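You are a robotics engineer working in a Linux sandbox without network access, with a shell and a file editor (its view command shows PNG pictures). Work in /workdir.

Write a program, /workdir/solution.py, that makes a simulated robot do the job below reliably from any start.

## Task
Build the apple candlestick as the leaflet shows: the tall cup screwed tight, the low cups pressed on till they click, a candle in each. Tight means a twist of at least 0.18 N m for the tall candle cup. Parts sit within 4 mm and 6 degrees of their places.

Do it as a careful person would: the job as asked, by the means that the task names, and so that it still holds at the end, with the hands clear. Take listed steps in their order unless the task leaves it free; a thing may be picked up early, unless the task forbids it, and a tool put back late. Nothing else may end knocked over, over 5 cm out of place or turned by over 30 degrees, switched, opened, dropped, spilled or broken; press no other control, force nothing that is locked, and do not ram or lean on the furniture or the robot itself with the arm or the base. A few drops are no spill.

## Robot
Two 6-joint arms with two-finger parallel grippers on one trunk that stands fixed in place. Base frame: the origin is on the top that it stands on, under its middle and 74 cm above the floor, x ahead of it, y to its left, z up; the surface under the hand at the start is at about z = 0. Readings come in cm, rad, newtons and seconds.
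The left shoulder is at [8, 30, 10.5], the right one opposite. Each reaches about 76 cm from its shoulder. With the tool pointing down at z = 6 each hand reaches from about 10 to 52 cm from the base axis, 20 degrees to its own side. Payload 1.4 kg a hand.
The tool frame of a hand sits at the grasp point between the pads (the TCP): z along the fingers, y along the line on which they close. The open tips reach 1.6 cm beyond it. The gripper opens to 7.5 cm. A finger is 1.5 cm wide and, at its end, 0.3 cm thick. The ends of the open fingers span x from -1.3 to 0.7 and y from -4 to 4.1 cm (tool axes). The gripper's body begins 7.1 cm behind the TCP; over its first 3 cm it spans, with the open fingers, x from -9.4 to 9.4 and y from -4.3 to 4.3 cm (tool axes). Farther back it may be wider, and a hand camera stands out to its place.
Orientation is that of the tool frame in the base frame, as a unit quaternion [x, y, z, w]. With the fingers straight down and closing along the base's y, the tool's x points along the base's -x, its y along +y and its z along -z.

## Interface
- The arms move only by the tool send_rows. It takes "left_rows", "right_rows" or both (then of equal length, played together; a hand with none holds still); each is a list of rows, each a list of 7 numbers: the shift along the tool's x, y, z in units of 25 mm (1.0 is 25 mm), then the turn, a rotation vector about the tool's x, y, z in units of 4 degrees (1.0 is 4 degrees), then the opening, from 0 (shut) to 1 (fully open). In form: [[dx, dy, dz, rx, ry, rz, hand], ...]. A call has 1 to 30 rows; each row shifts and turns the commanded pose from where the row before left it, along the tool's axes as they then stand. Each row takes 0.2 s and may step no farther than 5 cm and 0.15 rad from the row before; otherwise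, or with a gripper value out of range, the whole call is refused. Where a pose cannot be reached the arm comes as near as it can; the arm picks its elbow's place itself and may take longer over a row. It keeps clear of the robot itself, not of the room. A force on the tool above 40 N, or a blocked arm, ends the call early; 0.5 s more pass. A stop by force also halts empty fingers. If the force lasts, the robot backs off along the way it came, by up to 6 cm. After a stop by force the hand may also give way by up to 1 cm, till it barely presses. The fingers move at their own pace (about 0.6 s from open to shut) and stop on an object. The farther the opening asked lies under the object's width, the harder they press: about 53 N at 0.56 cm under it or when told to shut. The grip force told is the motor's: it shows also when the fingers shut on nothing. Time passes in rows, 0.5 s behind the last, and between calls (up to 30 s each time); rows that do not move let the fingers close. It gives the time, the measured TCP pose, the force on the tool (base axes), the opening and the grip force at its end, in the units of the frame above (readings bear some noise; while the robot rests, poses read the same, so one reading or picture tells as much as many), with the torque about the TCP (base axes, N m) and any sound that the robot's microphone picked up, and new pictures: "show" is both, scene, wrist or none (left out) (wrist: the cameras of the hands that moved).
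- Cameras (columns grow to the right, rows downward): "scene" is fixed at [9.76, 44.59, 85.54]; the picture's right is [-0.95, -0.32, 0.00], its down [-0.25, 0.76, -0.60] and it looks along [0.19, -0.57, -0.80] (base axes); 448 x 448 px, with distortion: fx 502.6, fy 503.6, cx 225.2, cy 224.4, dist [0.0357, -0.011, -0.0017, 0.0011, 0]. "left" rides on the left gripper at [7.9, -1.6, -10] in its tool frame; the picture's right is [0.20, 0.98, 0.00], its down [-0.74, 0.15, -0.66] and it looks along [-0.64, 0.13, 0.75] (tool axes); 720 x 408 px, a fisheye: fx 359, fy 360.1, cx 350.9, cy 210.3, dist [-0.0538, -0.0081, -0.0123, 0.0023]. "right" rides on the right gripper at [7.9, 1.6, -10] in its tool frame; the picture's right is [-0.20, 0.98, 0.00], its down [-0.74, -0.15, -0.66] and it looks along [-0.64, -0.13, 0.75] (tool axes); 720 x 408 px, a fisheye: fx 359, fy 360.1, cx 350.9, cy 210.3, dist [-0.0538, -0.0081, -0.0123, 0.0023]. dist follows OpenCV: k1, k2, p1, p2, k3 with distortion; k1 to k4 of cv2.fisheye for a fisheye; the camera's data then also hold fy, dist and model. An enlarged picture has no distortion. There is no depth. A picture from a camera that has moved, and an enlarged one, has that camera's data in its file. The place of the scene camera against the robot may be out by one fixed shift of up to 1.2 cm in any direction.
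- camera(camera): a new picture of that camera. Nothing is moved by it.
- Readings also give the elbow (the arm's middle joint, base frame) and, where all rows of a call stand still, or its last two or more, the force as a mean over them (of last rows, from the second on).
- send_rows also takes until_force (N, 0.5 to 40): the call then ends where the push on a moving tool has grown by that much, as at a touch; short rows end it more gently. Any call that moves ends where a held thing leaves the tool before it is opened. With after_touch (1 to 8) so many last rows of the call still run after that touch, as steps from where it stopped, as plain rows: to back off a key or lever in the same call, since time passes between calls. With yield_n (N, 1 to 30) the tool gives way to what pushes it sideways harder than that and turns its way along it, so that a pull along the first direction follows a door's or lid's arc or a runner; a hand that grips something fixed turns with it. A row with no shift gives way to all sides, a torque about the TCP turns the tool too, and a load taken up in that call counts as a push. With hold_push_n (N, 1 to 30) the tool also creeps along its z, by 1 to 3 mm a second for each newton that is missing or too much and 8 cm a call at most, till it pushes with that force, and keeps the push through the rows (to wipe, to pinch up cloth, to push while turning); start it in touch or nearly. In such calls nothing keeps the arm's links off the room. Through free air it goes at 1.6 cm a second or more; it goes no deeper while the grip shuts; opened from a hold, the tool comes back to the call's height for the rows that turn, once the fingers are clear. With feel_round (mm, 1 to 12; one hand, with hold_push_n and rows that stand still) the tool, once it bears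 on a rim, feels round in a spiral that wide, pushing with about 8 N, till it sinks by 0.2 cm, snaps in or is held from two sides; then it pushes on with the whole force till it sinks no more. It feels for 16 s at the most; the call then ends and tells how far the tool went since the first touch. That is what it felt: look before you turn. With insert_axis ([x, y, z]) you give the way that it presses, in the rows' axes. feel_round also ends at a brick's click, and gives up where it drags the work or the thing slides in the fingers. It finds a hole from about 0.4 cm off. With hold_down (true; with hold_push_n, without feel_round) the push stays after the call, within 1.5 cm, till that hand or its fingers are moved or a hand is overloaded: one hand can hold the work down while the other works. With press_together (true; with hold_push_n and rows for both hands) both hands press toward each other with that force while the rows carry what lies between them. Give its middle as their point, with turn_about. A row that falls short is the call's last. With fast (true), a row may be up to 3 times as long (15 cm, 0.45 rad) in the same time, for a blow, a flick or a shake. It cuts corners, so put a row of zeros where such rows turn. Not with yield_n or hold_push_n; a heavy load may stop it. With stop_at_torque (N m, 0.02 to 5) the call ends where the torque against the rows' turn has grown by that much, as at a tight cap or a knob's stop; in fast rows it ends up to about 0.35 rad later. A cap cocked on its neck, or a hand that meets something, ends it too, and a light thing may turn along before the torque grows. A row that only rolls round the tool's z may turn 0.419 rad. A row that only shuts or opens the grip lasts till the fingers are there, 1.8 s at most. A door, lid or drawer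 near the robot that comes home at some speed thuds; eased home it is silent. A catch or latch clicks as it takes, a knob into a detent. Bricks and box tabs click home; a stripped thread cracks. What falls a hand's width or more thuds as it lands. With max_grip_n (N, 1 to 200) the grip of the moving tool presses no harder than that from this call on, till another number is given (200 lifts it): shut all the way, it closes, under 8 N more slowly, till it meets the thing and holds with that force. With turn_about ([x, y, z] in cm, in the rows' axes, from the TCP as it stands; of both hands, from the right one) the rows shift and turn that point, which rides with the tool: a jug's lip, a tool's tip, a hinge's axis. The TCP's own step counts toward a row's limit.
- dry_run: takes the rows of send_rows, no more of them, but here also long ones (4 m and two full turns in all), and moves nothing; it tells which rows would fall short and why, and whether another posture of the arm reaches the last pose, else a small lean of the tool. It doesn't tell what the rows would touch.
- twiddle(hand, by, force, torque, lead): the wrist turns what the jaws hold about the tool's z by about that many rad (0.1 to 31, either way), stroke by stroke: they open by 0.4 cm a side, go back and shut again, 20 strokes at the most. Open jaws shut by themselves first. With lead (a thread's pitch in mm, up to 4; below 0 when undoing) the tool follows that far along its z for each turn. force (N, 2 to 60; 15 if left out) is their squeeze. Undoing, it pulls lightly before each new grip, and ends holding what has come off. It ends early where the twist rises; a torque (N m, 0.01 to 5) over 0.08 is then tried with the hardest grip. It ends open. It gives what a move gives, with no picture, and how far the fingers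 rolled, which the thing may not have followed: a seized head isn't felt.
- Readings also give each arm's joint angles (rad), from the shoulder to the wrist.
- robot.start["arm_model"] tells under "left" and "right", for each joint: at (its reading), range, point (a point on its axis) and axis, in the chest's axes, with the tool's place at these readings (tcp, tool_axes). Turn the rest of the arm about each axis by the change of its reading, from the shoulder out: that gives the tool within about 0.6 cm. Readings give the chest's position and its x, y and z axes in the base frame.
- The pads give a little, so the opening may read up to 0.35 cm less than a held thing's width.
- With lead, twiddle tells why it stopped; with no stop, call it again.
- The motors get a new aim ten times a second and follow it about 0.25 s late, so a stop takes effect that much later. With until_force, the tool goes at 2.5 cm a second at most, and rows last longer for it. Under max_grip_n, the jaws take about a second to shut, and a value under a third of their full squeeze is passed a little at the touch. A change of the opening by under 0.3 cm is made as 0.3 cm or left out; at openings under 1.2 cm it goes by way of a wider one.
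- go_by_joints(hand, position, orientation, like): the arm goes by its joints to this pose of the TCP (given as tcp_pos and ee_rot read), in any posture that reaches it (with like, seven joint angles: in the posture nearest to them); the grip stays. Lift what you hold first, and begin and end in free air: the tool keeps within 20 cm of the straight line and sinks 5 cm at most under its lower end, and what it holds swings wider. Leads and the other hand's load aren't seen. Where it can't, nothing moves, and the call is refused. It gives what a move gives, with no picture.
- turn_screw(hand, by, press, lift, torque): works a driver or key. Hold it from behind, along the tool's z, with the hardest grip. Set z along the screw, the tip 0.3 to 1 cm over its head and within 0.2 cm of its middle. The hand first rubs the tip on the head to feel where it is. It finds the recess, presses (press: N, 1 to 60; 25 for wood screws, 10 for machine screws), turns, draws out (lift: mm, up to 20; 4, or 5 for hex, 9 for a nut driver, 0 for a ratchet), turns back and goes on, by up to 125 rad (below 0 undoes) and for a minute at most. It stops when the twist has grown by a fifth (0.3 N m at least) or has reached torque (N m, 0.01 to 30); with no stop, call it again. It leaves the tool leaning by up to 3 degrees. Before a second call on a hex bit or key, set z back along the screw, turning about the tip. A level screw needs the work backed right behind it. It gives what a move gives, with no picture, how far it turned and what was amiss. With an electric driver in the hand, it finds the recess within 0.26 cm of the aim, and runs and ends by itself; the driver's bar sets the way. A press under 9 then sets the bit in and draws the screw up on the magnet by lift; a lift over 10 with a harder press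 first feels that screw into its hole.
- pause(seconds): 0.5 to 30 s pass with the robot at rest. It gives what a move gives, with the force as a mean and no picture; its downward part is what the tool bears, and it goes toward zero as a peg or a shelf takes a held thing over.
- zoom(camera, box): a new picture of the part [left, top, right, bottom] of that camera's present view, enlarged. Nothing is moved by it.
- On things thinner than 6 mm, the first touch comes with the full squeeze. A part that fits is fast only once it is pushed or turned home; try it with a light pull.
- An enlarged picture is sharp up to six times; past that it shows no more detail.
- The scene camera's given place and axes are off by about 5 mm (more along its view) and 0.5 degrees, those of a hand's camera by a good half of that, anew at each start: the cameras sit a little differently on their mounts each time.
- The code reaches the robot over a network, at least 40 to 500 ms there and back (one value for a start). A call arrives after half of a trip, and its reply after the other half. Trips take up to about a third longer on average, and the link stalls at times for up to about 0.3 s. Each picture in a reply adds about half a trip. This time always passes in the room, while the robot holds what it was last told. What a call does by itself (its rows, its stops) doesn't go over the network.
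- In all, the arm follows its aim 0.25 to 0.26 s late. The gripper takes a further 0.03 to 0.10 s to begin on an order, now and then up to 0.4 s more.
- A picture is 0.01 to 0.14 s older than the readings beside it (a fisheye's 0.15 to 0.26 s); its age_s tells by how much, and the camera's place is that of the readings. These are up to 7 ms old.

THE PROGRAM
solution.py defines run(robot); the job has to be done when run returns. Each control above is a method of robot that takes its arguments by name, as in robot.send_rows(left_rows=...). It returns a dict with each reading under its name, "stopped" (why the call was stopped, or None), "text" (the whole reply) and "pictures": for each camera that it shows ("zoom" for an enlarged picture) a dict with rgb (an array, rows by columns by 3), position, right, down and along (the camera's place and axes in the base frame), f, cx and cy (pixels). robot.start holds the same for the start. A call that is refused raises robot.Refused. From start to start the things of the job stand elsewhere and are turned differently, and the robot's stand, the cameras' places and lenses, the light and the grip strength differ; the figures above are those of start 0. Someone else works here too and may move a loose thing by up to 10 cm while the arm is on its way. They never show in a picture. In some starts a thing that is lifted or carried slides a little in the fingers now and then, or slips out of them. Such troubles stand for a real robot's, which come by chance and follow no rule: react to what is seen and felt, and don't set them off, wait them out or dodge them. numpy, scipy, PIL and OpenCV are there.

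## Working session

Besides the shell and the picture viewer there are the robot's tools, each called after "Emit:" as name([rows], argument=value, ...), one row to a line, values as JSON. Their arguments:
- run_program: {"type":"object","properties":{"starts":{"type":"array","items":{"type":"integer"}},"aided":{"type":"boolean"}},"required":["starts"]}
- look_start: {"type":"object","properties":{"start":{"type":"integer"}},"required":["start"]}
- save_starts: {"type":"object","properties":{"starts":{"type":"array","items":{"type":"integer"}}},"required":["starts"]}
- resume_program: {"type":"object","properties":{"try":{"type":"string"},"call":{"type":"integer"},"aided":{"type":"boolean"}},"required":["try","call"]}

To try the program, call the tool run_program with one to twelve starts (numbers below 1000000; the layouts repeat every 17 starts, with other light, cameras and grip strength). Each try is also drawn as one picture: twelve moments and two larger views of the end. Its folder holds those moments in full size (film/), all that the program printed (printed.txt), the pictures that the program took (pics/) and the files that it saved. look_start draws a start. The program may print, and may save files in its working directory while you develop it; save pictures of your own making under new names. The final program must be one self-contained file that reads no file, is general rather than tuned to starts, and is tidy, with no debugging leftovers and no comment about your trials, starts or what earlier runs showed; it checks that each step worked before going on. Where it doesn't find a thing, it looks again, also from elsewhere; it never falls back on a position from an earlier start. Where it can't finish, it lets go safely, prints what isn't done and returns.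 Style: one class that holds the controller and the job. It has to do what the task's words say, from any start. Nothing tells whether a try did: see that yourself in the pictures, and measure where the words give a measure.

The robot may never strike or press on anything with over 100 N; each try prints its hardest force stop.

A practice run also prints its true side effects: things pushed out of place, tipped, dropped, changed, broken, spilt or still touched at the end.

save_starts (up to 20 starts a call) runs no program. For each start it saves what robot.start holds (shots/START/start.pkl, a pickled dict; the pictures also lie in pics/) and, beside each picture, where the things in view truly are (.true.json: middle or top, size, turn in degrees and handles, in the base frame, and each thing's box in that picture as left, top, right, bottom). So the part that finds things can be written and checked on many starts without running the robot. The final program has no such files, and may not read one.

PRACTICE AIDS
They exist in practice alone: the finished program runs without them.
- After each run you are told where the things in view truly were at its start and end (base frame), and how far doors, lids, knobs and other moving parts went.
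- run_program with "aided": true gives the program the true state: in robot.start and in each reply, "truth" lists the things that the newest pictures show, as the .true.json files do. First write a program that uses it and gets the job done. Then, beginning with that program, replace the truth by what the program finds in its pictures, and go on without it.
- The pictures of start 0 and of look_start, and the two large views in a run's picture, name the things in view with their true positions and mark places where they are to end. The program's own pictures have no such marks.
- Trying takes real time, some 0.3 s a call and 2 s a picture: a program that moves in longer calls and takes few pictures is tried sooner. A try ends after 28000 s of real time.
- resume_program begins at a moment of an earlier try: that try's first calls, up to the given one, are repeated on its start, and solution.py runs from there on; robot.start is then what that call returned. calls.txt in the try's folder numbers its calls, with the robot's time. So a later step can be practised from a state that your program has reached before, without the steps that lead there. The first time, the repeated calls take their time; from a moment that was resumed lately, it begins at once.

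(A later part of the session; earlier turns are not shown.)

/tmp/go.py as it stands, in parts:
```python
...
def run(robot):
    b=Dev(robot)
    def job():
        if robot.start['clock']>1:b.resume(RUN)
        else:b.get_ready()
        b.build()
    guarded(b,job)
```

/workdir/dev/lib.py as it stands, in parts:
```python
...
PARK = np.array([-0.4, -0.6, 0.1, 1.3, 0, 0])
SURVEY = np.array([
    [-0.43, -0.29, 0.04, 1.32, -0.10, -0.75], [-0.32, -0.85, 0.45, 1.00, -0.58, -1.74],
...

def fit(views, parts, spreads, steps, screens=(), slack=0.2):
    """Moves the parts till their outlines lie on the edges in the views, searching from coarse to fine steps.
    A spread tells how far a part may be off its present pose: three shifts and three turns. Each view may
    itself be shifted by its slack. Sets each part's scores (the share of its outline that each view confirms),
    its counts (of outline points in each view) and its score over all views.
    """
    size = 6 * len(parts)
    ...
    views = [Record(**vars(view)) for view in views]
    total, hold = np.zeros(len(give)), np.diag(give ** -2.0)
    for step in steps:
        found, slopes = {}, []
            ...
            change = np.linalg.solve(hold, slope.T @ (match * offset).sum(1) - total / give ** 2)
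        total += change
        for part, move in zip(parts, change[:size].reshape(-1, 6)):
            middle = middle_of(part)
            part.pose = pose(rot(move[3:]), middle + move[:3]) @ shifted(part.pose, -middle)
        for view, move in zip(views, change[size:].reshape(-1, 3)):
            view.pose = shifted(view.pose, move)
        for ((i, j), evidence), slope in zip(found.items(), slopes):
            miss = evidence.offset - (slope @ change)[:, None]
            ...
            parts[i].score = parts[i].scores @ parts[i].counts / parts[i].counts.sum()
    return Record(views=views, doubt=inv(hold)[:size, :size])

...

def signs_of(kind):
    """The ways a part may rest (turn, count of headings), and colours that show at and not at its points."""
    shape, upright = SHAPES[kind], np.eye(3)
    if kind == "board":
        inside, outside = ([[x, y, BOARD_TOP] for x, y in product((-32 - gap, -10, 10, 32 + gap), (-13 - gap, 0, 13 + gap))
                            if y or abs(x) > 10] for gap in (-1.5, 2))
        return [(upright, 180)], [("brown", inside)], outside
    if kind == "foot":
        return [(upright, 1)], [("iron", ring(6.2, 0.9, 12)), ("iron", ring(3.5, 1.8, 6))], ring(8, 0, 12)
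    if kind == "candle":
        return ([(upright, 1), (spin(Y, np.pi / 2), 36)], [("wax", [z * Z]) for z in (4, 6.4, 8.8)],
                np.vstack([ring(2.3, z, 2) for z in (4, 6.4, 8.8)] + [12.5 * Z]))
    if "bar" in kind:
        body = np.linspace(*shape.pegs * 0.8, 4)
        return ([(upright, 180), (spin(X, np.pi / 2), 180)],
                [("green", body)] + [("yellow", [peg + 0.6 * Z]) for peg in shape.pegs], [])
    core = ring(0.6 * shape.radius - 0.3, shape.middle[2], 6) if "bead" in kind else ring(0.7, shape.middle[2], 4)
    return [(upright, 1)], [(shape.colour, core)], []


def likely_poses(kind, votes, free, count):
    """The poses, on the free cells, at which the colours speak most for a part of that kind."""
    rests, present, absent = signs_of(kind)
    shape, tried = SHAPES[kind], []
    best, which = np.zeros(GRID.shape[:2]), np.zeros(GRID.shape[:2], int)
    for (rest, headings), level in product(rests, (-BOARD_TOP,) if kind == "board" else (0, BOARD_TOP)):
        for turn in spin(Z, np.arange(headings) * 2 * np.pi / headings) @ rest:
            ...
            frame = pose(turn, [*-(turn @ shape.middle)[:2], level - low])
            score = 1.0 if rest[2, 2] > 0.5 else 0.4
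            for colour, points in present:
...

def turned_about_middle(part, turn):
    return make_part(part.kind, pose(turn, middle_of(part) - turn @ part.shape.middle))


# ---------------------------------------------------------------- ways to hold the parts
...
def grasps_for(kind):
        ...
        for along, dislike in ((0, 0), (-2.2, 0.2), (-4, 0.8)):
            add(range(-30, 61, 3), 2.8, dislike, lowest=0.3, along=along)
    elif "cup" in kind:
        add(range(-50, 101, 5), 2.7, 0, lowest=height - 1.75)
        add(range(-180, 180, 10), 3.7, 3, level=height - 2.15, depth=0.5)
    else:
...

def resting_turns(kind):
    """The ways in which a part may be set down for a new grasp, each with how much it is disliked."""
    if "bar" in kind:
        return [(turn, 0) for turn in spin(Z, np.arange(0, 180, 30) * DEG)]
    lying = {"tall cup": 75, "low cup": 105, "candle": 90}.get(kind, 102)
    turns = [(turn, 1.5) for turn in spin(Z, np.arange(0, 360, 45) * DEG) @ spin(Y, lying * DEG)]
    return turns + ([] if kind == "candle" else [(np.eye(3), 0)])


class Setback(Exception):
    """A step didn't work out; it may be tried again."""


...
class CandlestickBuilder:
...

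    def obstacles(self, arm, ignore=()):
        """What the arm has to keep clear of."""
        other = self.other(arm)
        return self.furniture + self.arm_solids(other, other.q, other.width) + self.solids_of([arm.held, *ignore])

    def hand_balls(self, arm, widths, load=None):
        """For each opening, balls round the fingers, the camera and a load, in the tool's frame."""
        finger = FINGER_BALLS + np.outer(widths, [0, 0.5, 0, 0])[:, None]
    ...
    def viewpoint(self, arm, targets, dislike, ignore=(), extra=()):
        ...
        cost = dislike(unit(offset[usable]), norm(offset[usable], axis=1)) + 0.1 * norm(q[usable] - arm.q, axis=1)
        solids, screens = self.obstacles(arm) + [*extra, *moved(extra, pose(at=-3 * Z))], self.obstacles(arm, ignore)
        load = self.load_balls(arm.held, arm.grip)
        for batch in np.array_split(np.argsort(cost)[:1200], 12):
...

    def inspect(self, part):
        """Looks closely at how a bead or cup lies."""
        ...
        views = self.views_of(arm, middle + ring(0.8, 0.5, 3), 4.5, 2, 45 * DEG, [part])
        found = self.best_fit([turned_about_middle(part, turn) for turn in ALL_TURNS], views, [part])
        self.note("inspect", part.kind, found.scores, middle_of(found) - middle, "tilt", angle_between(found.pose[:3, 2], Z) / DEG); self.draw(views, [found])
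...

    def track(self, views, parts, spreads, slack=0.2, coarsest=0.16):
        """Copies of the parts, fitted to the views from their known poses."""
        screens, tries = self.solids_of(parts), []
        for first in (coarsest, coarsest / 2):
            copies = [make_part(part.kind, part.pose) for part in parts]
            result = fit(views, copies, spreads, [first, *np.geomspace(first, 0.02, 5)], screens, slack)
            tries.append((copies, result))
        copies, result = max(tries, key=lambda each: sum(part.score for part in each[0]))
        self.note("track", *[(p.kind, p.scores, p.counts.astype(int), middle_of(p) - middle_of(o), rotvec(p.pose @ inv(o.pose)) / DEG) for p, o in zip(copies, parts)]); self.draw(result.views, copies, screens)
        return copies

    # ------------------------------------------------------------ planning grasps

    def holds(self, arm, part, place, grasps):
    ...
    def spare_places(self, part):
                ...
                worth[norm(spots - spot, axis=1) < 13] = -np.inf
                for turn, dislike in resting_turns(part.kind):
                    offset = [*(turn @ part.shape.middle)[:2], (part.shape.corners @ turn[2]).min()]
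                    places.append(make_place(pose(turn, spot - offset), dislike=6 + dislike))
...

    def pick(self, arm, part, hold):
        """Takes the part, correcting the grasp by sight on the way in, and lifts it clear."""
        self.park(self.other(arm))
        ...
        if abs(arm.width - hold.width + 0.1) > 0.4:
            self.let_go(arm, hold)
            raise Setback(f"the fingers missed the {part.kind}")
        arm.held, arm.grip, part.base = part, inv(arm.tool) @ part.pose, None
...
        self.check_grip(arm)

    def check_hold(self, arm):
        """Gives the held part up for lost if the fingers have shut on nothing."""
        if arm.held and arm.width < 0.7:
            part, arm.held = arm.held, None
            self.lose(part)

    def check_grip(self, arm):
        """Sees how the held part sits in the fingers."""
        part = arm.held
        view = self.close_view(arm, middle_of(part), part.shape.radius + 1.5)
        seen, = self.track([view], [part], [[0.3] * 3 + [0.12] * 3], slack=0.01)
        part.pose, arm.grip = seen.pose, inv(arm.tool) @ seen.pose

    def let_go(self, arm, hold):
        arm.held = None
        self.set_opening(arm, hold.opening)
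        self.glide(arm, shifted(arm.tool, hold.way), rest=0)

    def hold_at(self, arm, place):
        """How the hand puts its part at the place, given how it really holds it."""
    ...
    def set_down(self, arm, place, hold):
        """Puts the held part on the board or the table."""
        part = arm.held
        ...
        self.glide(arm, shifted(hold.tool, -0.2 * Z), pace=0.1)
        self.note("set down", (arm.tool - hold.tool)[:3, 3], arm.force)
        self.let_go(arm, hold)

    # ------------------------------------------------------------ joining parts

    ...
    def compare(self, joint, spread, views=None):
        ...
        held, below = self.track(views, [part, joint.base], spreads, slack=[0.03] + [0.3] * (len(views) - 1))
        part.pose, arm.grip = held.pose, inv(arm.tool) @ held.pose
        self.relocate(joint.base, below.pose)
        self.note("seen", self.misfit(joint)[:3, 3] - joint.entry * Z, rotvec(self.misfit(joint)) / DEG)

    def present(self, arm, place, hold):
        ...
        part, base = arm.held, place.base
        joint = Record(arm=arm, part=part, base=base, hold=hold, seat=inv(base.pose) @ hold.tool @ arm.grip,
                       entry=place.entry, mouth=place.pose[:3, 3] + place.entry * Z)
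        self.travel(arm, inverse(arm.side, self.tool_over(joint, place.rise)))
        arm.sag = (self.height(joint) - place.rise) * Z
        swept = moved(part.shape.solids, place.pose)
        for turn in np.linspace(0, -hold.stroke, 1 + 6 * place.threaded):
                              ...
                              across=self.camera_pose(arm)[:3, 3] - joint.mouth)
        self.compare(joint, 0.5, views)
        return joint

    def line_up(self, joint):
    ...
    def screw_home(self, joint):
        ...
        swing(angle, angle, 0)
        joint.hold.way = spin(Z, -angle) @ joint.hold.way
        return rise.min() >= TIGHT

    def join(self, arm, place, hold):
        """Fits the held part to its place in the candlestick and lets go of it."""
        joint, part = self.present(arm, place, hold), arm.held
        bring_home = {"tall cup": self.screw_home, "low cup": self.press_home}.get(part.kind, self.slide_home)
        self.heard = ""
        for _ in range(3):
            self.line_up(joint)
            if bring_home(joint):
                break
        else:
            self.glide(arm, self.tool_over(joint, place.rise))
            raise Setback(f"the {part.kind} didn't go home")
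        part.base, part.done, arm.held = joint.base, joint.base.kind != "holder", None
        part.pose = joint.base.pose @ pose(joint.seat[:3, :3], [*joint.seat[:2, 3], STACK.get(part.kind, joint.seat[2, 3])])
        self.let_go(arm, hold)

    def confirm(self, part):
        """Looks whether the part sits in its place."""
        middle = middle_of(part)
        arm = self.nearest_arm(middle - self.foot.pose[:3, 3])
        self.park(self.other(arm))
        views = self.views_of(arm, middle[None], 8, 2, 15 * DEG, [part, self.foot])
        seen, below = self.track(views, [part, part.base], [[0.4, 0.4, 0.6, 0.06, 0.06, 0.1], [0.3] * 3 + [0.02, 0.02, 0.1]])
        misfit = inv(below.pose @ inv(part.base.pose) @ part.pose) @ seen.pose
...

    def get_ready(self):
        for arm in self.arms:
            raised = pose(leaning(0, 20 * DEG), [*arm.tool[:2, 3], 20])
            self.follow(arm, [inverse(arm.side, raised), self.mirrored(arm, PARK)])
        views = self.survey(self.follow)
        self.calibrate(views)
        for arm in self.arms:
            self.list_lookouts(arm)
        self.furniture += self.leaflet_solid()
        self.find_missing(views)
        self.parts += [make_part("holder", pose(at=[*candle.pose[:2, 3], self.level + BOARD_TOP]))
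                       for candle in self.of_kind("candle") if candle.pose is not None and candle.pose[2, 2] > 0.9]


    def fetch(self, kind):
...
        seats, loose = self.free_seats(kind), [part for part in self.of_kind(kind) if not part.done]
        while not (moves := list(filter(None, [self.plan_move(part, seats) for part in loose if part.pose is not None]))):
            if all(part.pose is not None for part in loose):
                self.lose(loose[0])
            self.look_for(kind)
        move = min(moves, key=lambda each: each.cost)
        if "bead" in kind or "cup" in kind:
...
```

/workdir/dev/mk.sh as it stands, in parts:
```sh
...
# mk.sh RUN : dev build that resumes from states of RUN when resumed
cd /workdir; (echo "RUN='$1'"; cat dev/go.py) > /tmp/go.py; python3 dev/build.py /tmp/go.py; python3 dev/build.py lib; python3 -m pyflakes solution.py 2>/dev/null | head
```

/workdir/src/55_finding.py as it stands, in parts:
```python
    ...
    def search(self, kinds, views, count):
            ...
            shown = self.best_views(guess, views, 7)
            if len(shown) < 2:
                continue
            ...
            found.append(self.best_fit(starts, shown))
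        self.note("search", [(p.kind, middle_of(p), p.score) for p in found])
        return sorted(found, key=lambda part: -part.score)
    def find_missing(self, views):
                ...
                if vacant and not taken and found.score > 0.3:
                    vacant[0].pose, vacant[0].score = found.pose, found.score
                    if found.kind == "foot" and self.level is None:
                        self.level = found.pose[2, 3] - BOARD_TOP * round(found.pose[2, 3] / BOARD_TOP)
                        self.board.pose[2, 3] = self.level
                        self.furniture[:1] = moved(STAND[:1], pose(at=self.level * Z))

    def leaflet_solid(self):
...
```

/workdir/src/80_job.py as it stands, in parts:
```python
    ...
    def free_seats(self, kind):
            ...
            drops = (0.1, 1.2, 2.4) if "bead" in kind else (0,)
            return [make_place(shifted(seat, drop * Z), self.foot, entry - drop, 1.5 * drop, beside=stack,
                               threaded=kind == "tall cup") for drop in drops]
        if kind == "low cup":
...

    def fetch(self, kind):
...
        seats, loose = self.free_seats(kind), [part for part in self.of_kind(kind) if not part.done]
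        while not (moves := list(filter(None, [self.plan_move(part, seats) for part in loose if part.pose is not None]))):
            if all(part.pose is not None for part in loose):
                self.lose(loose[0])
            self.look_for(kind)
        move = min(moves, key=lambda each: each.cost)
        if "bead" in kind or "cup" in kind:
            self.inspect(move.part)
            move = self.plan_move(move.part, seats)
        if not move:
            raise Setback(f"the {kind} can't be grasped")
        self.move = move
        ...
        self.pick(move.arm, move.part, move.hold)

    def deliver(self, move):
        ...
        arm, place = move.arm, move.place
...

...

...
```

View /workdir/pics/m.png

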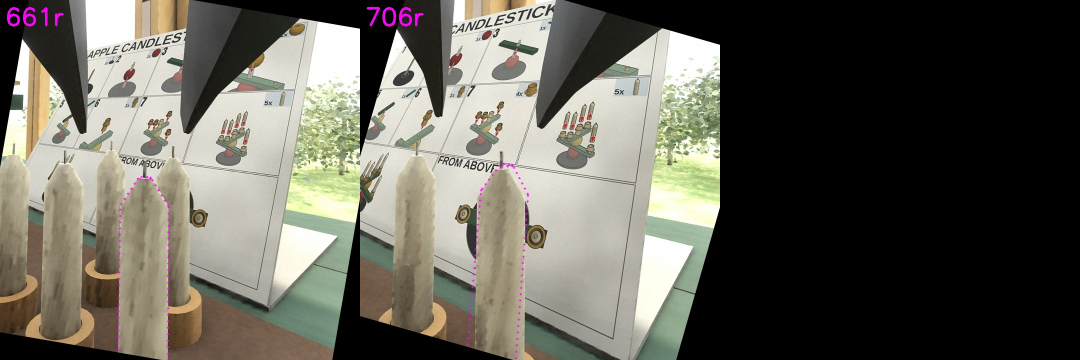

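```bash
cd /workdir && cat > /tmp/e.py <<'EOF'
import sys;sys.path.insert(0,'dev')
from ed import *
sub('25','screens=(), slack=0.2):','screens=(), slack=0.2, nudge=0.0):','''    itself be shifted by its slack. Sets each part's scores (the share of its outline that each view confirms),
    its counts (of outline points in each view) and its score over all views.
''','''    itself be shifted by its slack. The search begins off the present poses by the nudge, in spreads.
    Sets each part's scores (the share of its outline that each view confirms), its counts (of outline
    points in each view) and its score over all views.
''','''    total, hold = np.zeros(len(give)), np.diag(give ** -2.0)
''','''
    def move_all(change):
        for part, move in zip(parts, change[:size].reshape(-1, 6)):
            middle = middle_of(part)
            part.pose = pose(rot(move[3:]), middle + move[:3]) @ shifted(part.pose, -middle)
        for view, move in zip(views, change[size:].reshape(-1, 3)):
            view.pose = shifted(view.pose, move)

    total = np.r_[nudge * give[:size], np.zeros(3 * len(views))]
    move_all(total)
''','''        total += change
        for part, move in zip(parts, change[:size].reshape(-1, 6)):
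            middle = middle_of(part)
            part.pose = pose(rot(move[3:]), middle + move[:3]) @ shifted(part.pose, -middle)
        for view, move in zip(views, change[size:].reshape(-1, 3)):
            view.pose = shifted(view.pose, move)
''','''        total += change
        move_all(change)
''','doubt=inv(hold)[:size, :size])','surprise=((total / give) ** 2).sum())')
put('''
    def track(self, views, parts, spreads, slack=0.2, coarsest=0.16):
        """Copies of the parts, fitted to the views from their known poses and from some poses near by."""
        screens, tries = self.solids_of(parts), []
        for first, scatter in [(coarsest, 0), (coarsest / 2, 0)] + [(coarsest / 2, 0.6)] * 7:
            copies = [make_part(part.kind, part.pose) for part in parts]
            result = fit(views, copies, spreads, [first, *np.geomspace(first, 0.02, 5)], screens, slack,
                         self.random.normal(0, scatter, 6 * len(parts)))
            tries.append((copies, result))
        copies, result = max(tries, key=lambda each: sum(part.score for part in each[0]) - 0.004 * each[1].surprise)
        self.note("track", *[(p.kind, p.score, p.scores, p.counts.astype(int), middle_of(p) - middle_of(o), rotvec(p.pose @ inv(o.pose)) / DEG) for p, o in zip(copies, parts)]); self.draw(result.views, copies, screens)
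        return copies
''')
put('''
def signs_of(kind):
    """The ways a part may rest.

    Each has a turn, a count of headings, a likelihood, colours that show at points of the part,
    and points at which its colour doesn't show.
    """
    shape, upright = SHAPES[kind], np.eye(3)
    if kind == "board":
        inside, outside = ([[x, y, BOARD_TOP] for x, y in product((-32 - gap, -10, 10, 32 + gap), (-13 - gap, 0, 13 + gap))
                            if y or abs(x) > 10] for gap in (-1.5, 2))
        return [(upright, 180, 1, [("brown", inside)], outside)]
    if kind == "foot":
        return [(upright, 1, 1, [("iron", ring(6.2, 0.9, 12)), ("iron", ring(3.5, 1.8, 6))], ring(8, 0, 12))]
    if kind == "candle":
        wax = [("wax", [z * Z]) for z in (4, 6.4, 8.8)]
        beside = np.vstack([ring(2.3, z, 2) for z in (4, 6.4, 8.8)] + [12.5 * Z])
        return [(upright, 1, 1, wax, beside), (spin(Y, np.pi / 2), 36, 0.4, wax, beside)]
    if "bar" in kind:
        body = np.linspace(*shape.pegs * [0.8, 0, 0.5], 4)
        pegs = [("green", body)] + [("yellow", [peg + 0.6 * Z]) for peg in shape.pegs]
        return [(upright, 180, 1, pegs, []), (spin(X, np.pi / 2), 180, 0.6, pegs, []),
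                (spin(X, np.pi), 120, 0.1, pegs[:1], np.vstack([body + 3.3 * Y, body - 3.3 * Y]))]
    core = ring(0.6 * shape.radius - 0.3, shape.middle[2], 6) if "bead" in kind else ring(0.7, shape.middle[2], 4)
    return [(upright, 1, 1, [(shape.colour, core)], [])]
''')
sub('30','''    rests, present, absent = signs_of(kind)
''','''    levels = (-BOARD_TOP,) if kind == "board" else (0, BOARD_TOP)
''','for (rest, headings), level in product(rests, (-BOARD_TOP,) if kind == "board" else (0, BOARD_TOP)):','for (rest, headings, likelihood, present, absent), level in product(signs_of(kind), levels):','score = 1.0 if rest[2, 2] > 0.5 else 0.4','score = likelihood')
put('''
def turned_about_middle(part, turn):
    return 0
''')
sub('30','''def turned_about_middle(part, turn):
    return 0
''','''def variants(guess, kinds):
    """Parts of these kinds at the guess's place, turned in all the ways that its colours can't tell apart."""
    turn = guess.pose[:3, :3]
    turns = {"board": [turn], "foot": spin(Z, np.arange(0, 90, 15) * DEG),
             "bar": turn @ spin(X, np.arange(0, 360, 45) * DEG),
             "candle": turn @ spin(Y, [0] if turn[2, 2] > 0.5 else [0, np.pi])}.get(guess.kind.split()[-1], ALL_TURNS)
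    return [make_part(kind, pose(turn, middle_of(guess) - turn @ SHAPES[kind].middle)) for kind in kinds for turn in turns]
''')
s=open('src/55_finding.py').read()
i=s.index('            if len(shown) < 2:');j=s.index('        self.note("search"')
open('src/55_finding.py','w').write(s[:i]+'''            if len(shown) > 1:
                found.append(self.best_fit(variants(guess, kinds), shown))
'''+s[j:])
sub('62','[turned_about_middle(part, turn) for turn in ALL_TURNS]','variants(part, [part.kind])')
sub('55','''                    vacant[0].pose, vacant[0].score = found.pose, found.score
                    if found.kind == "foot" and self.level is None:
                        self.level = found.pose[2, 3] - BOARD_TOP * round(found.pose[2, 3] / BOARD_TOP)
                        self.board.pose[2, 3] = self.level
                        self.furniture[:1] = moved(STAND[:1], pose(at=self.level * Z))
''','''                    if found.kind == "foot":
                        self.place_foot(found.pose)
                    else:
                        vacant[0].pose = found.pose

    def place_foot(self, frame):
        """Notes where the foot stands. The first time that gives the table's level; later its load goes along."""
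        if self.foot.last_pose is None:
            self.foot.pose = frame
            self.level = frame[2, 3] - BOARD_TOP * round(frame[2, 3] / BOARD_TOP)
            self.furniture[:1] = moved(STAND[:1], pose(at=self.level * Z))
        else:
            self.foot.pose = self.foot.last_pose
            turn = wrap(heading(frame[:3, 0]) - heading(self.foot.pose[:3, 0]), np.pi / 2)
            post_shows = len(self.borne_by(self.foot)) < 3
            self.relocate(self.foot, pose(spin(Z, turn * post_shows) @ self.foot.pose[:3, :3], frame[:3, 3]))
''')
put('''
    def obstacles(self, arm, ignore=()):
        """What the arm has to keep clear of; a lost part may still be where it was."""
        other = self.other(arm)
        lost = [solid for part in self.lost_parts() for solid in moved(part.shape.solids, part.last_pose)]
        return self.furniture + lost + self.arm_solids(other, other.q, other.width) + self.solids_of([arm.held, *ignore])
''')
sub('60','''self.obstacles(arm, ignore)
''','''self.obstacles(arm, ignore)
''')
sub('60','for part in self.lost_parts() for solid in moved(part.shape.solids, part.last_pose)]','for part in self.lost_parts() if not any(part is each for each in ignore)\n                for solid in moved(part.shape.solids, part.last_pose)]')
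sub('62','''    def inspect(''','''    def lost_parts(self):
        return [part for part in self.parts if part.pose is None and part.last_pose is not None]

    def inspect(''')
sub('35','''            add(range(-30, 61, 3), 2.8, dislike, lowest=0.3, along=along)
''','''            add(range(-30, 61, 3), 2.8, dislike, lowest=0.3, along=along)
        for (roll, width, back), lean in product([(90, 1.6, 1.1), (180, 2.8, 1.2), (270, 1.6, 1.1)], (-20, 0, 20, 40)):
            found.append((pose(spin(X, roll * DEG), 0.8 * Z) @ pose(leaning(0, lean * DEG), back * Z), width, 1))
''')
put('''
def resting_turns(kind):
    """The ways to set a part down for a new grasp: its turn, how far it falls and how much that is disliked."""
    if "bar" in kind:
        return [(spin(Z, swing * DEG) @ spin(X, roll * DEG), 1.0 if roll else 0, 1.5 if roll else 0)
                for roll in (0, 40, -40, 105, -105) for swing in range(0, 180, 45)]
    lying = {"tall cup": 75, "low cup": 105, "candle": 90}.get(kind, 102)
    turns = [(turn, 0, 1.5) for turn in spin(Z, np.arange(0, 360, 45) * DEG) @ spin(Y, lying * DEG)]
    return turns + ([] if kind == "candle" else [(np.eye(3), 0, 0)])
''')
sub('65','for turn, dislike in resting','for turn, fall, dislike in resting','(part.shape.corners @ turn[2]).min()]','(part.shape.corners @ turn[2]).min() - fall]')
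put('''
def make_place(frame, base=None, entry=0.0, dislike=0.0, steep=0.3, beside=(), threaded=False, drop=0.0):
    """Where a part is or may go.

    It meets its base, if it has one, at `entry` above that pose. It is let go at `drop` above it.
    `steep` tells how much the hand should come from above; `beside` are parts that it must come close to.
    """
    return Record(pose=shifted(frame, drop * Z), base=base, bases=[base, *beside], drop=drop, entry=entry - drop,
                  seat=inv(base.pose) @ shifted(frame, drop * Z) if base else None, dislike=dislike, steep=steep,
                  rise=entry - drop + 1.5 if base else 3.0, threaded=threaded)
''')
sub('80','''make_place(shifted(seat, drop * Z), self.foot, entry - drop, 1.5 * drop, beside=stack,
                               threaded=kind == "tall cup") for drop in drops]''','''make_place(seat, self.foot, entry, 1.5 * drop, beside=stack, threaded=kind == "tall cup", drop=drop)
                    for drop in drops]''')
# handling
put('''
    def check_hold(self, arm):
        """Notices if the fingers have shut on nothing. A part that was over its base may have fallen onto that."""
        self.play(arm, [], rest=4)
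        if arm.held and arm.width < 0.7:
            part, arm.held = arm.held, None
            if part.base:
                raise Setback(f"the {part.kind} slipped out over its place")
            part.pose = shifted(part.pose, (2 - middle_of(part)[2]) * Z)
            self.lose(part)
''')
put('''
    def check_grip(self, arm):
        """Sees how the held part sits in the fingers."""
        self.check_hold(arm)
        part = arm.held
        view = self.close_view(arm, middle_of(part), part.shape.radius + 1.5)
        for spread, least in ((0.3, 0.3), (0.9, 0.4)):
            seen, = self.track([view], [part], [[spread] * 3 + [0.4 * spread] * 3], slack=0.01, coarsest=0.5 * spread)
            if seen.score > least and seen.counts.sum() > 30:
                part.pose, arm.grip = seen.pose, inv(arm.tool) @ seen.pose
                break
''')
put('''
    def let_go(self, arm, hold):
        arm.held = None
        self.set_opening(arm, hold.opening)
        self.glide(arm, arm.tool @ pose(at=hold.way @ hold.tool[:3, :3]), rest=0)
''')
sub('70','''        arm.held, arm.grip, part.base = part, inv(arm.tool) @ part.pose, None
        self.glide(arm, shifted(arm.tool, 3.2 * Z))
        self.check_grip(arm)
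''','''        arm.held, arm.grip = part, inv(arm.tool) @ part.pose
''','def pick(','def grasp(','Takes the part, correcting the grasp by sight on the way in, and lifts it clear.','Takes hold of the part, correcting the grasp by sight on the way in.','''        self.let_go(arm, hold)
''','''        self.let_go(arm, hold)
''','''arm.force)
        self.let_go(arm, hold)
''','''arm.force)
        part.last_pose, part.pose = part.pose, None
        self.let_go(arm, hold)
''','Puts the held part on the board or the table.','Puts the held part on the board or the table. It may roll there, so it counts as lost.')
# joining
sub('75','''        part.pose, arm.grip = held.pose, inv(arm.tool) @ held.pose
        self.relocate(joint.base, below.pose)
''','''        if below.score < 0.2 and not part.base:
            self.lose(joint.base if joint.base.kind == "holder" else self.foot)
        if min(held.score, below.score) < 0.2:
            raise Setback(f"the {part.kind} and its place can't be made out")
        self.relocate(joint.base, below.pose)
        part.pose, arm.grip = held.pose, inv(arm.tool) @ held.pose
''','''        joint = Record(arm=arm, part=part, base=base, hold=hold, seat=inv(base.pose) @ hold.tool @ arm.grip,
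''','''        turn = heading((inv(place.pose) @ hold.tool @ arm.grip)[:3, 0])
        turn -= wrap(turn, np.pi) * ("bar" in part.kind)
        joint = Record(arm=arm, part=part, base=base, hold=hold, seat=place.seat @ pose(spin(Z, turn)),
''','''        self.travel(arm, inverse(arm.side, self.tool_over(joint, place.rise)))
        arm.sag = (self.height(joint) - place.rise) * Z
''','''        if not part.base:
            self.travel(arm, inverse(arm.side, self.tool_over(joint, place.rise)))
            arm.sag = (self.height(joint) - place.rise) * Z
''','''        self.compare(joint, 0.5, views)
''','''        self.compare(joint, 0.5, views)
        part.base = base
''','''        joint.hold.way = spin(Z, -angle) @ joint.hold.way
''','')
put('''
    def join(self, arm, place, hold):
        """Fits the held part to its base and lets go of it, unless it didn't even get onto it."""
        joint, part = self.present(arm, place, hold), arm.held
        bring_home = {"tall cup": self.screw_home, "low cup": self.press_home}.get(part.kind, self.slide_home)
        self.heard, part.felt_home = "", False
        with suppress(Setback):
            for attempt in range(3):
                if attempt or self.height(joint) > joint.entry - 0.35:
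                    self.line_up(joint)
                part.felt_home = bring_home(joint)
                if part.felt_home:
                    break
        self.lead(arm, [arm.motors], np.zeros(6))
        self.check_hold(arm)
        if arm.held and self.height(joint) > joint.entry - 0.35:
            self.glide(arm, self.tool_over(joint, place.rise))
            part.base = None
            raise Setback(f"the {part.kind} didn't get onto its place")
        self.let_go(arm, hold)
        if part.felt_home:
            part.pose = shifted(joint.base.pose @ joint.seat, -place.drop * Z)
''')
put('''
    def confirm(self, part, place):
        """Looks where the part is on its way to its seat, and tells whether it is right down."""
        turn = heading((inv(place.base.pose @ place.seat) @ part.pose)[:3, 0])
        seat = shifted(place.seat, -place.drop * Z) @ pose(spin(Z, turn))
        middle = middle_of(part)
        near = self.nearest_arm(middle - self.foot.pose[:3, 3])
        for arm in (near, self.other(near)):
            self.park(self.other(arm))
            views = self.views_of(arm, middle[None], 8 if part.felt_home else 14, 2, 15 * DEG, [part, self.foot])
            for height in np.arange(0, place.entry + place.drop, 1.2):
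                part.pose = place.base.pose @ shifted(seat, height * Z)
                seen, below = self.track(views, [part, place.base],
                                         [[0.4, 0.4, 0.6, 0.06, 0.06, 0.1], [0.3, 0.3, 0.3, 0.02, 0.02, 0.1]])
                misfit = inv(below.pose @ seat) @ seen.pose
                self.note("confirm", part.kind, seen.score, below.score, misfit[:3, 3], rotvec(misfit) / DEG)
                if seen.score > 0.28 and norm(misfit[:2, 3]) < 0.8:
                    part.pose = place.base.pose @ seat @ pose(spin(Z, heading(misfit[:3, 0])))
                    if misfit[2, 3] < 0.35 and angle_between(misfit[:3, 2], Z) < 6 * DEG:
                        return True
                    part.pose = seen.pose
                    return False
        self.lose(part)
''')
put('''
    def fetch(self, kind):
        """Picks up the handiest part of that kind."""
        seats, loose = self.free_seats(kind), [part for part in self.of_kind(kind) if not part.done]
        while not (moves := list(filter(None, [self.plan_move(part, seats) for part in loose if part.pose is not None]))):
            if all(part.pose is not None for part in loose):
                self.lose(loose[0])
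            self.look_for(kind)
        move = min(moves, key=lambda each: each.cost)
        if "bead" in kind or "cup" in kind:
            self.inspect(move.part)
            move = self.plan_move(move.part, seats)
        if not move:
            raise Setback(f"the {kind} can't be grasped")
        self.move, move.tries = move, 0
        self.note("plan", kind, move.arm.name, "cost", move.cost, "from", middle_of(move.part), "lean", angle_between(move.hold.tool[:3, 2], -move.part.pose[:3, 2]) / DEG, "to", move.place.pose[:3, 3])
        self.grasp(move.arm, move.part, move.hold)
        self.glide(move.arm, shifted(move.arm.tool, 3.2 * Z))
''')
put('''
    def deliver(self, move):
        """Takes the held part to its planned place, or to a spare one if its grip doesn't suit that."""
        arm, place = move.arm, move.place
        self.park(self.other(arm))
        self.check_grip(arm)
        if place.base:
            place.pose = place.base.pose @ place.seat
        _, hold = self.hold_at(arm, place)
        move.tries += 1
        if not hold or move.tries > 3:
            options = [(*self.hold_at(arm, spare), spare) for spare in self.spare_places(arm.held)]
            _, hold, place = min(options, key=lambda option: option[0] + option[2].dislike, default=[None] * 3)
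        if not hold:
            raise Setback(f"there is no place for the {arm.held.kind}")
        move.place = place
        (self.join if place.base else self.set_down)(arm, place, hold)

    def finish(self, move):
        """Checks a part that has been left on its base, and takes hold of it again if it isn't home."""
        part, place = move.part, move.place
        if move.arm.held:
            self.let_go(move.arm, Record(tool=move.arm.tool, way=3 * Z, opening=move.arm.width + 1.3))
        if place.base.kind == "holder":
            part.base = None
        elif self.confirm(part, place) and (part.felt_home or "cup" not in part.kind):
            part.done = True
        else:
            place.pose = place.base.pose @ place.seat
            here = make_place(part.pose, place.base, steep=place.steep, beside=place.bases, threaded=place.threaded)
            rated = [(*self.holds(arm, part, here, grasps_for(part.kind)), arm) for arm in self.arms]
            costs, ways, move.arm = min(rated, key=lambda each: each[0].min())
            if not ways:
                raise Setback(f"the {part.kind} can't be grasped again")
            self.note("regrip", part.kind)
            self.grasp(move.arm, part, ways[costs.argmin()])
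            self.join(move.arm, place, ways[costs.argmin()])
''')
put('''
    def add(self, kind):
        """Adds a part of that kind to the candlestick, going on from where things are after each setback."""
        self.setbacks, self.move = 0, None
        for _ in range(30):
            try:
                for part in self.lost_parts():
                    if part.kind in (kind, "foot") and part.pose is None:
                        self.look_for(part.kind)
                if self.move and self.move.part.base:
                    self.finish(self.move)
                elif self.move and self.move.arm.held:
                    self.deliver(self.move)
                else:
                    self.fetch(kind)
                if self.move.part.done:
                    return
            except Setback as setback:
                self.note("SETBACK", setback)
                self.setbacks += 1
        raise Impasse(f"the {kind} wouldn't go on")
''')
put('''
    def build(self):
        while todo := [kind for kind in KIT[2:] if not all(part.done for part in self.of_kind(kind))]:
            self.note("next"); self.save(todo[0])
            self.add(todo[0])
''')
s=open('src/80_job.py').read()
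open('src/80_job.py','w').write(s+'''
    def withdraw(self):
        """Puts down what is held and takes both hands clear."""
        for arm in self.arms:
            with suppress(Setback):
                if arm.held:
                    self.move.tries = np.inf
                    self.deliver(self.move)
        for arm in sorted(self.arms, key=lambda each: each.tool[0, 3]):
            for posture in (PARK, REST):
                with suppress(Setback):
                    self.travel(arm, self.mirrored(arm, posture))
''')
sub('15','SURVEY = ','REST = np.array([-0.4, 0.1, 0.2, 0.7, 0, 0])\nSURVEY = ')
sub('40','''class Setback(Exception):
    """A step didn't work out; it may be tried again."""
''','''class Setback(Exception):
    """A step didn't work out; it may be tried again."""
''')
sub('dev/go.py','        b.build()\n','''        try:b.build();b.save('end')
        finally:b.withdraw()
        b.note('FINISHED')
''','''    def job():''','''    Setback.__init__=lambda s,m:(Exception.__init__(s,m),b.note('raise',m))[0]
    def job():''')
EOF
python3 /tmp/e.py; dev/mk.sh 019; export OMP_NUM_THREADS=1 OPENBLAS_NUM_THREADS=1; cat dev/f3.py | head -20; time python3 dev/f3.py 3 2>&1 | grep -v search | cut -c1-300 | tail
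```

```text
from rect import *
import json
for s in [int(x) for x in sys.argv[1:]] or STARTS:
    b,V=survey(s);t=time.time();log=[];b.note=lambda *a:log.append(a)
    b.furniture+=b.leaflet_solid();b.find_missing(V);th=json.load(open(f'/workdir/shots/{s}/pics/000_scene.true.json'))['things']
    nm=lambda n:n.replace('apple ','').replace('candle arm','bar').replace('candle cup','cup').replace('short candle','candle').replace('candlestick ','').replace('work ','')
    P=[p for p in b.parts if p.pose is not None and p.kind!='board'];M=np.array([middle_of(p) for p in P])
    T=[min([x for x in th if nm(x['name'])==p.kind] or [dict(centre=m,tilt=-1)],key=lambda x:norm(x['centre']-m)) for p,m in zip(P,M)];C=np.array([x['centre'] for x in T])
    ok=norm(C-M,axis=1)<3;A=cv2.estimateAffinePartial2D(M[ok,:2].copy(),C[ok,:2].copy(),ransacReprojThreshold=.5)[0];M[:,:2]=M[:,:2]@A[:,:2].T+A[:,2];e=norm(C-M,axis=1)
    print(s,f'{time.time()-t:.0f}s med {np.median(e):.2f} z {np.median((M-C)[:,2]):.2f} missing',[p.kind for p in b.parts if p.pose is None],'sc',np.array([p.score for p in b.parts if p.pose is not None]))
    print('    rejected',[(k,round(float(c),2)) for l in log for k,m,c in l[1] if c>.3 and not any(p.pose is not None and norm(middle_of(p)-m)<2.4 for p in b.parts)])
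    for p,x,d in zip(P,T,e):
        tl=angle_between(p.pose[:3,2],Z)/DEG
        if d>.75 or abs(tl-x['tilt'])>6:print('    BAD',p.kind,middle_of(p),x['centre'],round(d,2),round(tl),x['tilt'],round(p.score,2))
    pickle.dump([(p.kind,p.pose) for p in b.parts],open(f'/workdir/dev/parts{s}.pkl','wb'))
Traceback (most recent call last):
  File "/workdir/dev/f3.py", line 10, in <module>
    print(s,f'{time.time()-t:.0f}s med {np.median(e):.2f} z {np.median((M-C)[:,2]):.2f} missing',[p.kind for p in b.parts if p.pose is None],'sc',np.array([p.score for p in b.parts if p.pose is not None]))
                                                                                                                                                            ^^^^^^^
AttributeError: 'types.SimpleNamespace' object has no attribute 'score'
real	0m34.375s
user	0m34.600s
sys	0m0.531s
```

```bash
cd /workdir && cat > /tmp/e.py <<'EOF'
import sys;sys.path.insert(0,'dev')
from ed import *
sub('dev/f3.py',",'sc',np.array([p.score for p in b.parts if p.pose is not None])","",",round(p.score,2))",")")
sub('55','''            self.furniture[:1] = moved(STAND[:1], pose(at=self.level * Z))
''','''            self.furniture[:1] = moved(STAND[:1], pose(at=self.level * Z))
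            self.board.pose[2, 3] = self.level
''','''                        vacant[0].pose = found.pose
''','''                        vacant[0].pose = found.pose
            if self.board.pose is None:
                break
''')
put('''
    def get_ready(self):
        """Calibrates the arms, and finds the leaflet and the parts."""
        for arm in self.arms:
            raised = pose(leaning(0, 20 * DEG), [*arm.tool[:2, 3], 20])
            with suppress(Setback):
                self.follow(arm, [inverse(arm.side, raised), self.mirrored(arm, PARK)])
        views = self.survey(self.follow)
        if not self.calibrate(views):
            views += self.survey(self.follow)
            if not self.calibrate(views):
                raise Impasse("the cameras show too little to calibrate the arms")
        for arm in self.arms:
            self.list_lookouts(arm)
        self.furniture += self.leaflet_solid()
        self.find_missing(views)
        for part in (self.board, self.foot, *self.of_kind("candle")):
            if part.pose is None:
                self.look_for(part.kind)
        self.parts += [make_part("holder", pose(at=[*candle.pose[:2, 3], self.level + BOARD_TOP]))
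                       for candle in self.of_kind("candle") if candle.pose[2, 2] > 0.9]
''')
EOF
python3 /tmp/e.py; dev/mk.sh 019; export OMP_NUM_THREADS=1 OPENBLAS_NUM_THREADS=1; python3 dev/f3.py 3 2>&1 | cut -c1-300 | tail -4; python3 -c "import pyflakes"
```

```text
3 37s med 0.10 z -0.05 missing []
    rejected [('board', 0.32), ('short bar', 0.4), ('short bar', 0.4)]
    BAD red bead [29.29 27.61  3.54] [30.0, 27.3, 3.5] 0.09 86 0Traceback (most recent call last):
  File "<string>", line 1, in <module>
    import pyflakes
ModuleNotFoundError: No module named 'pyflakes'
```

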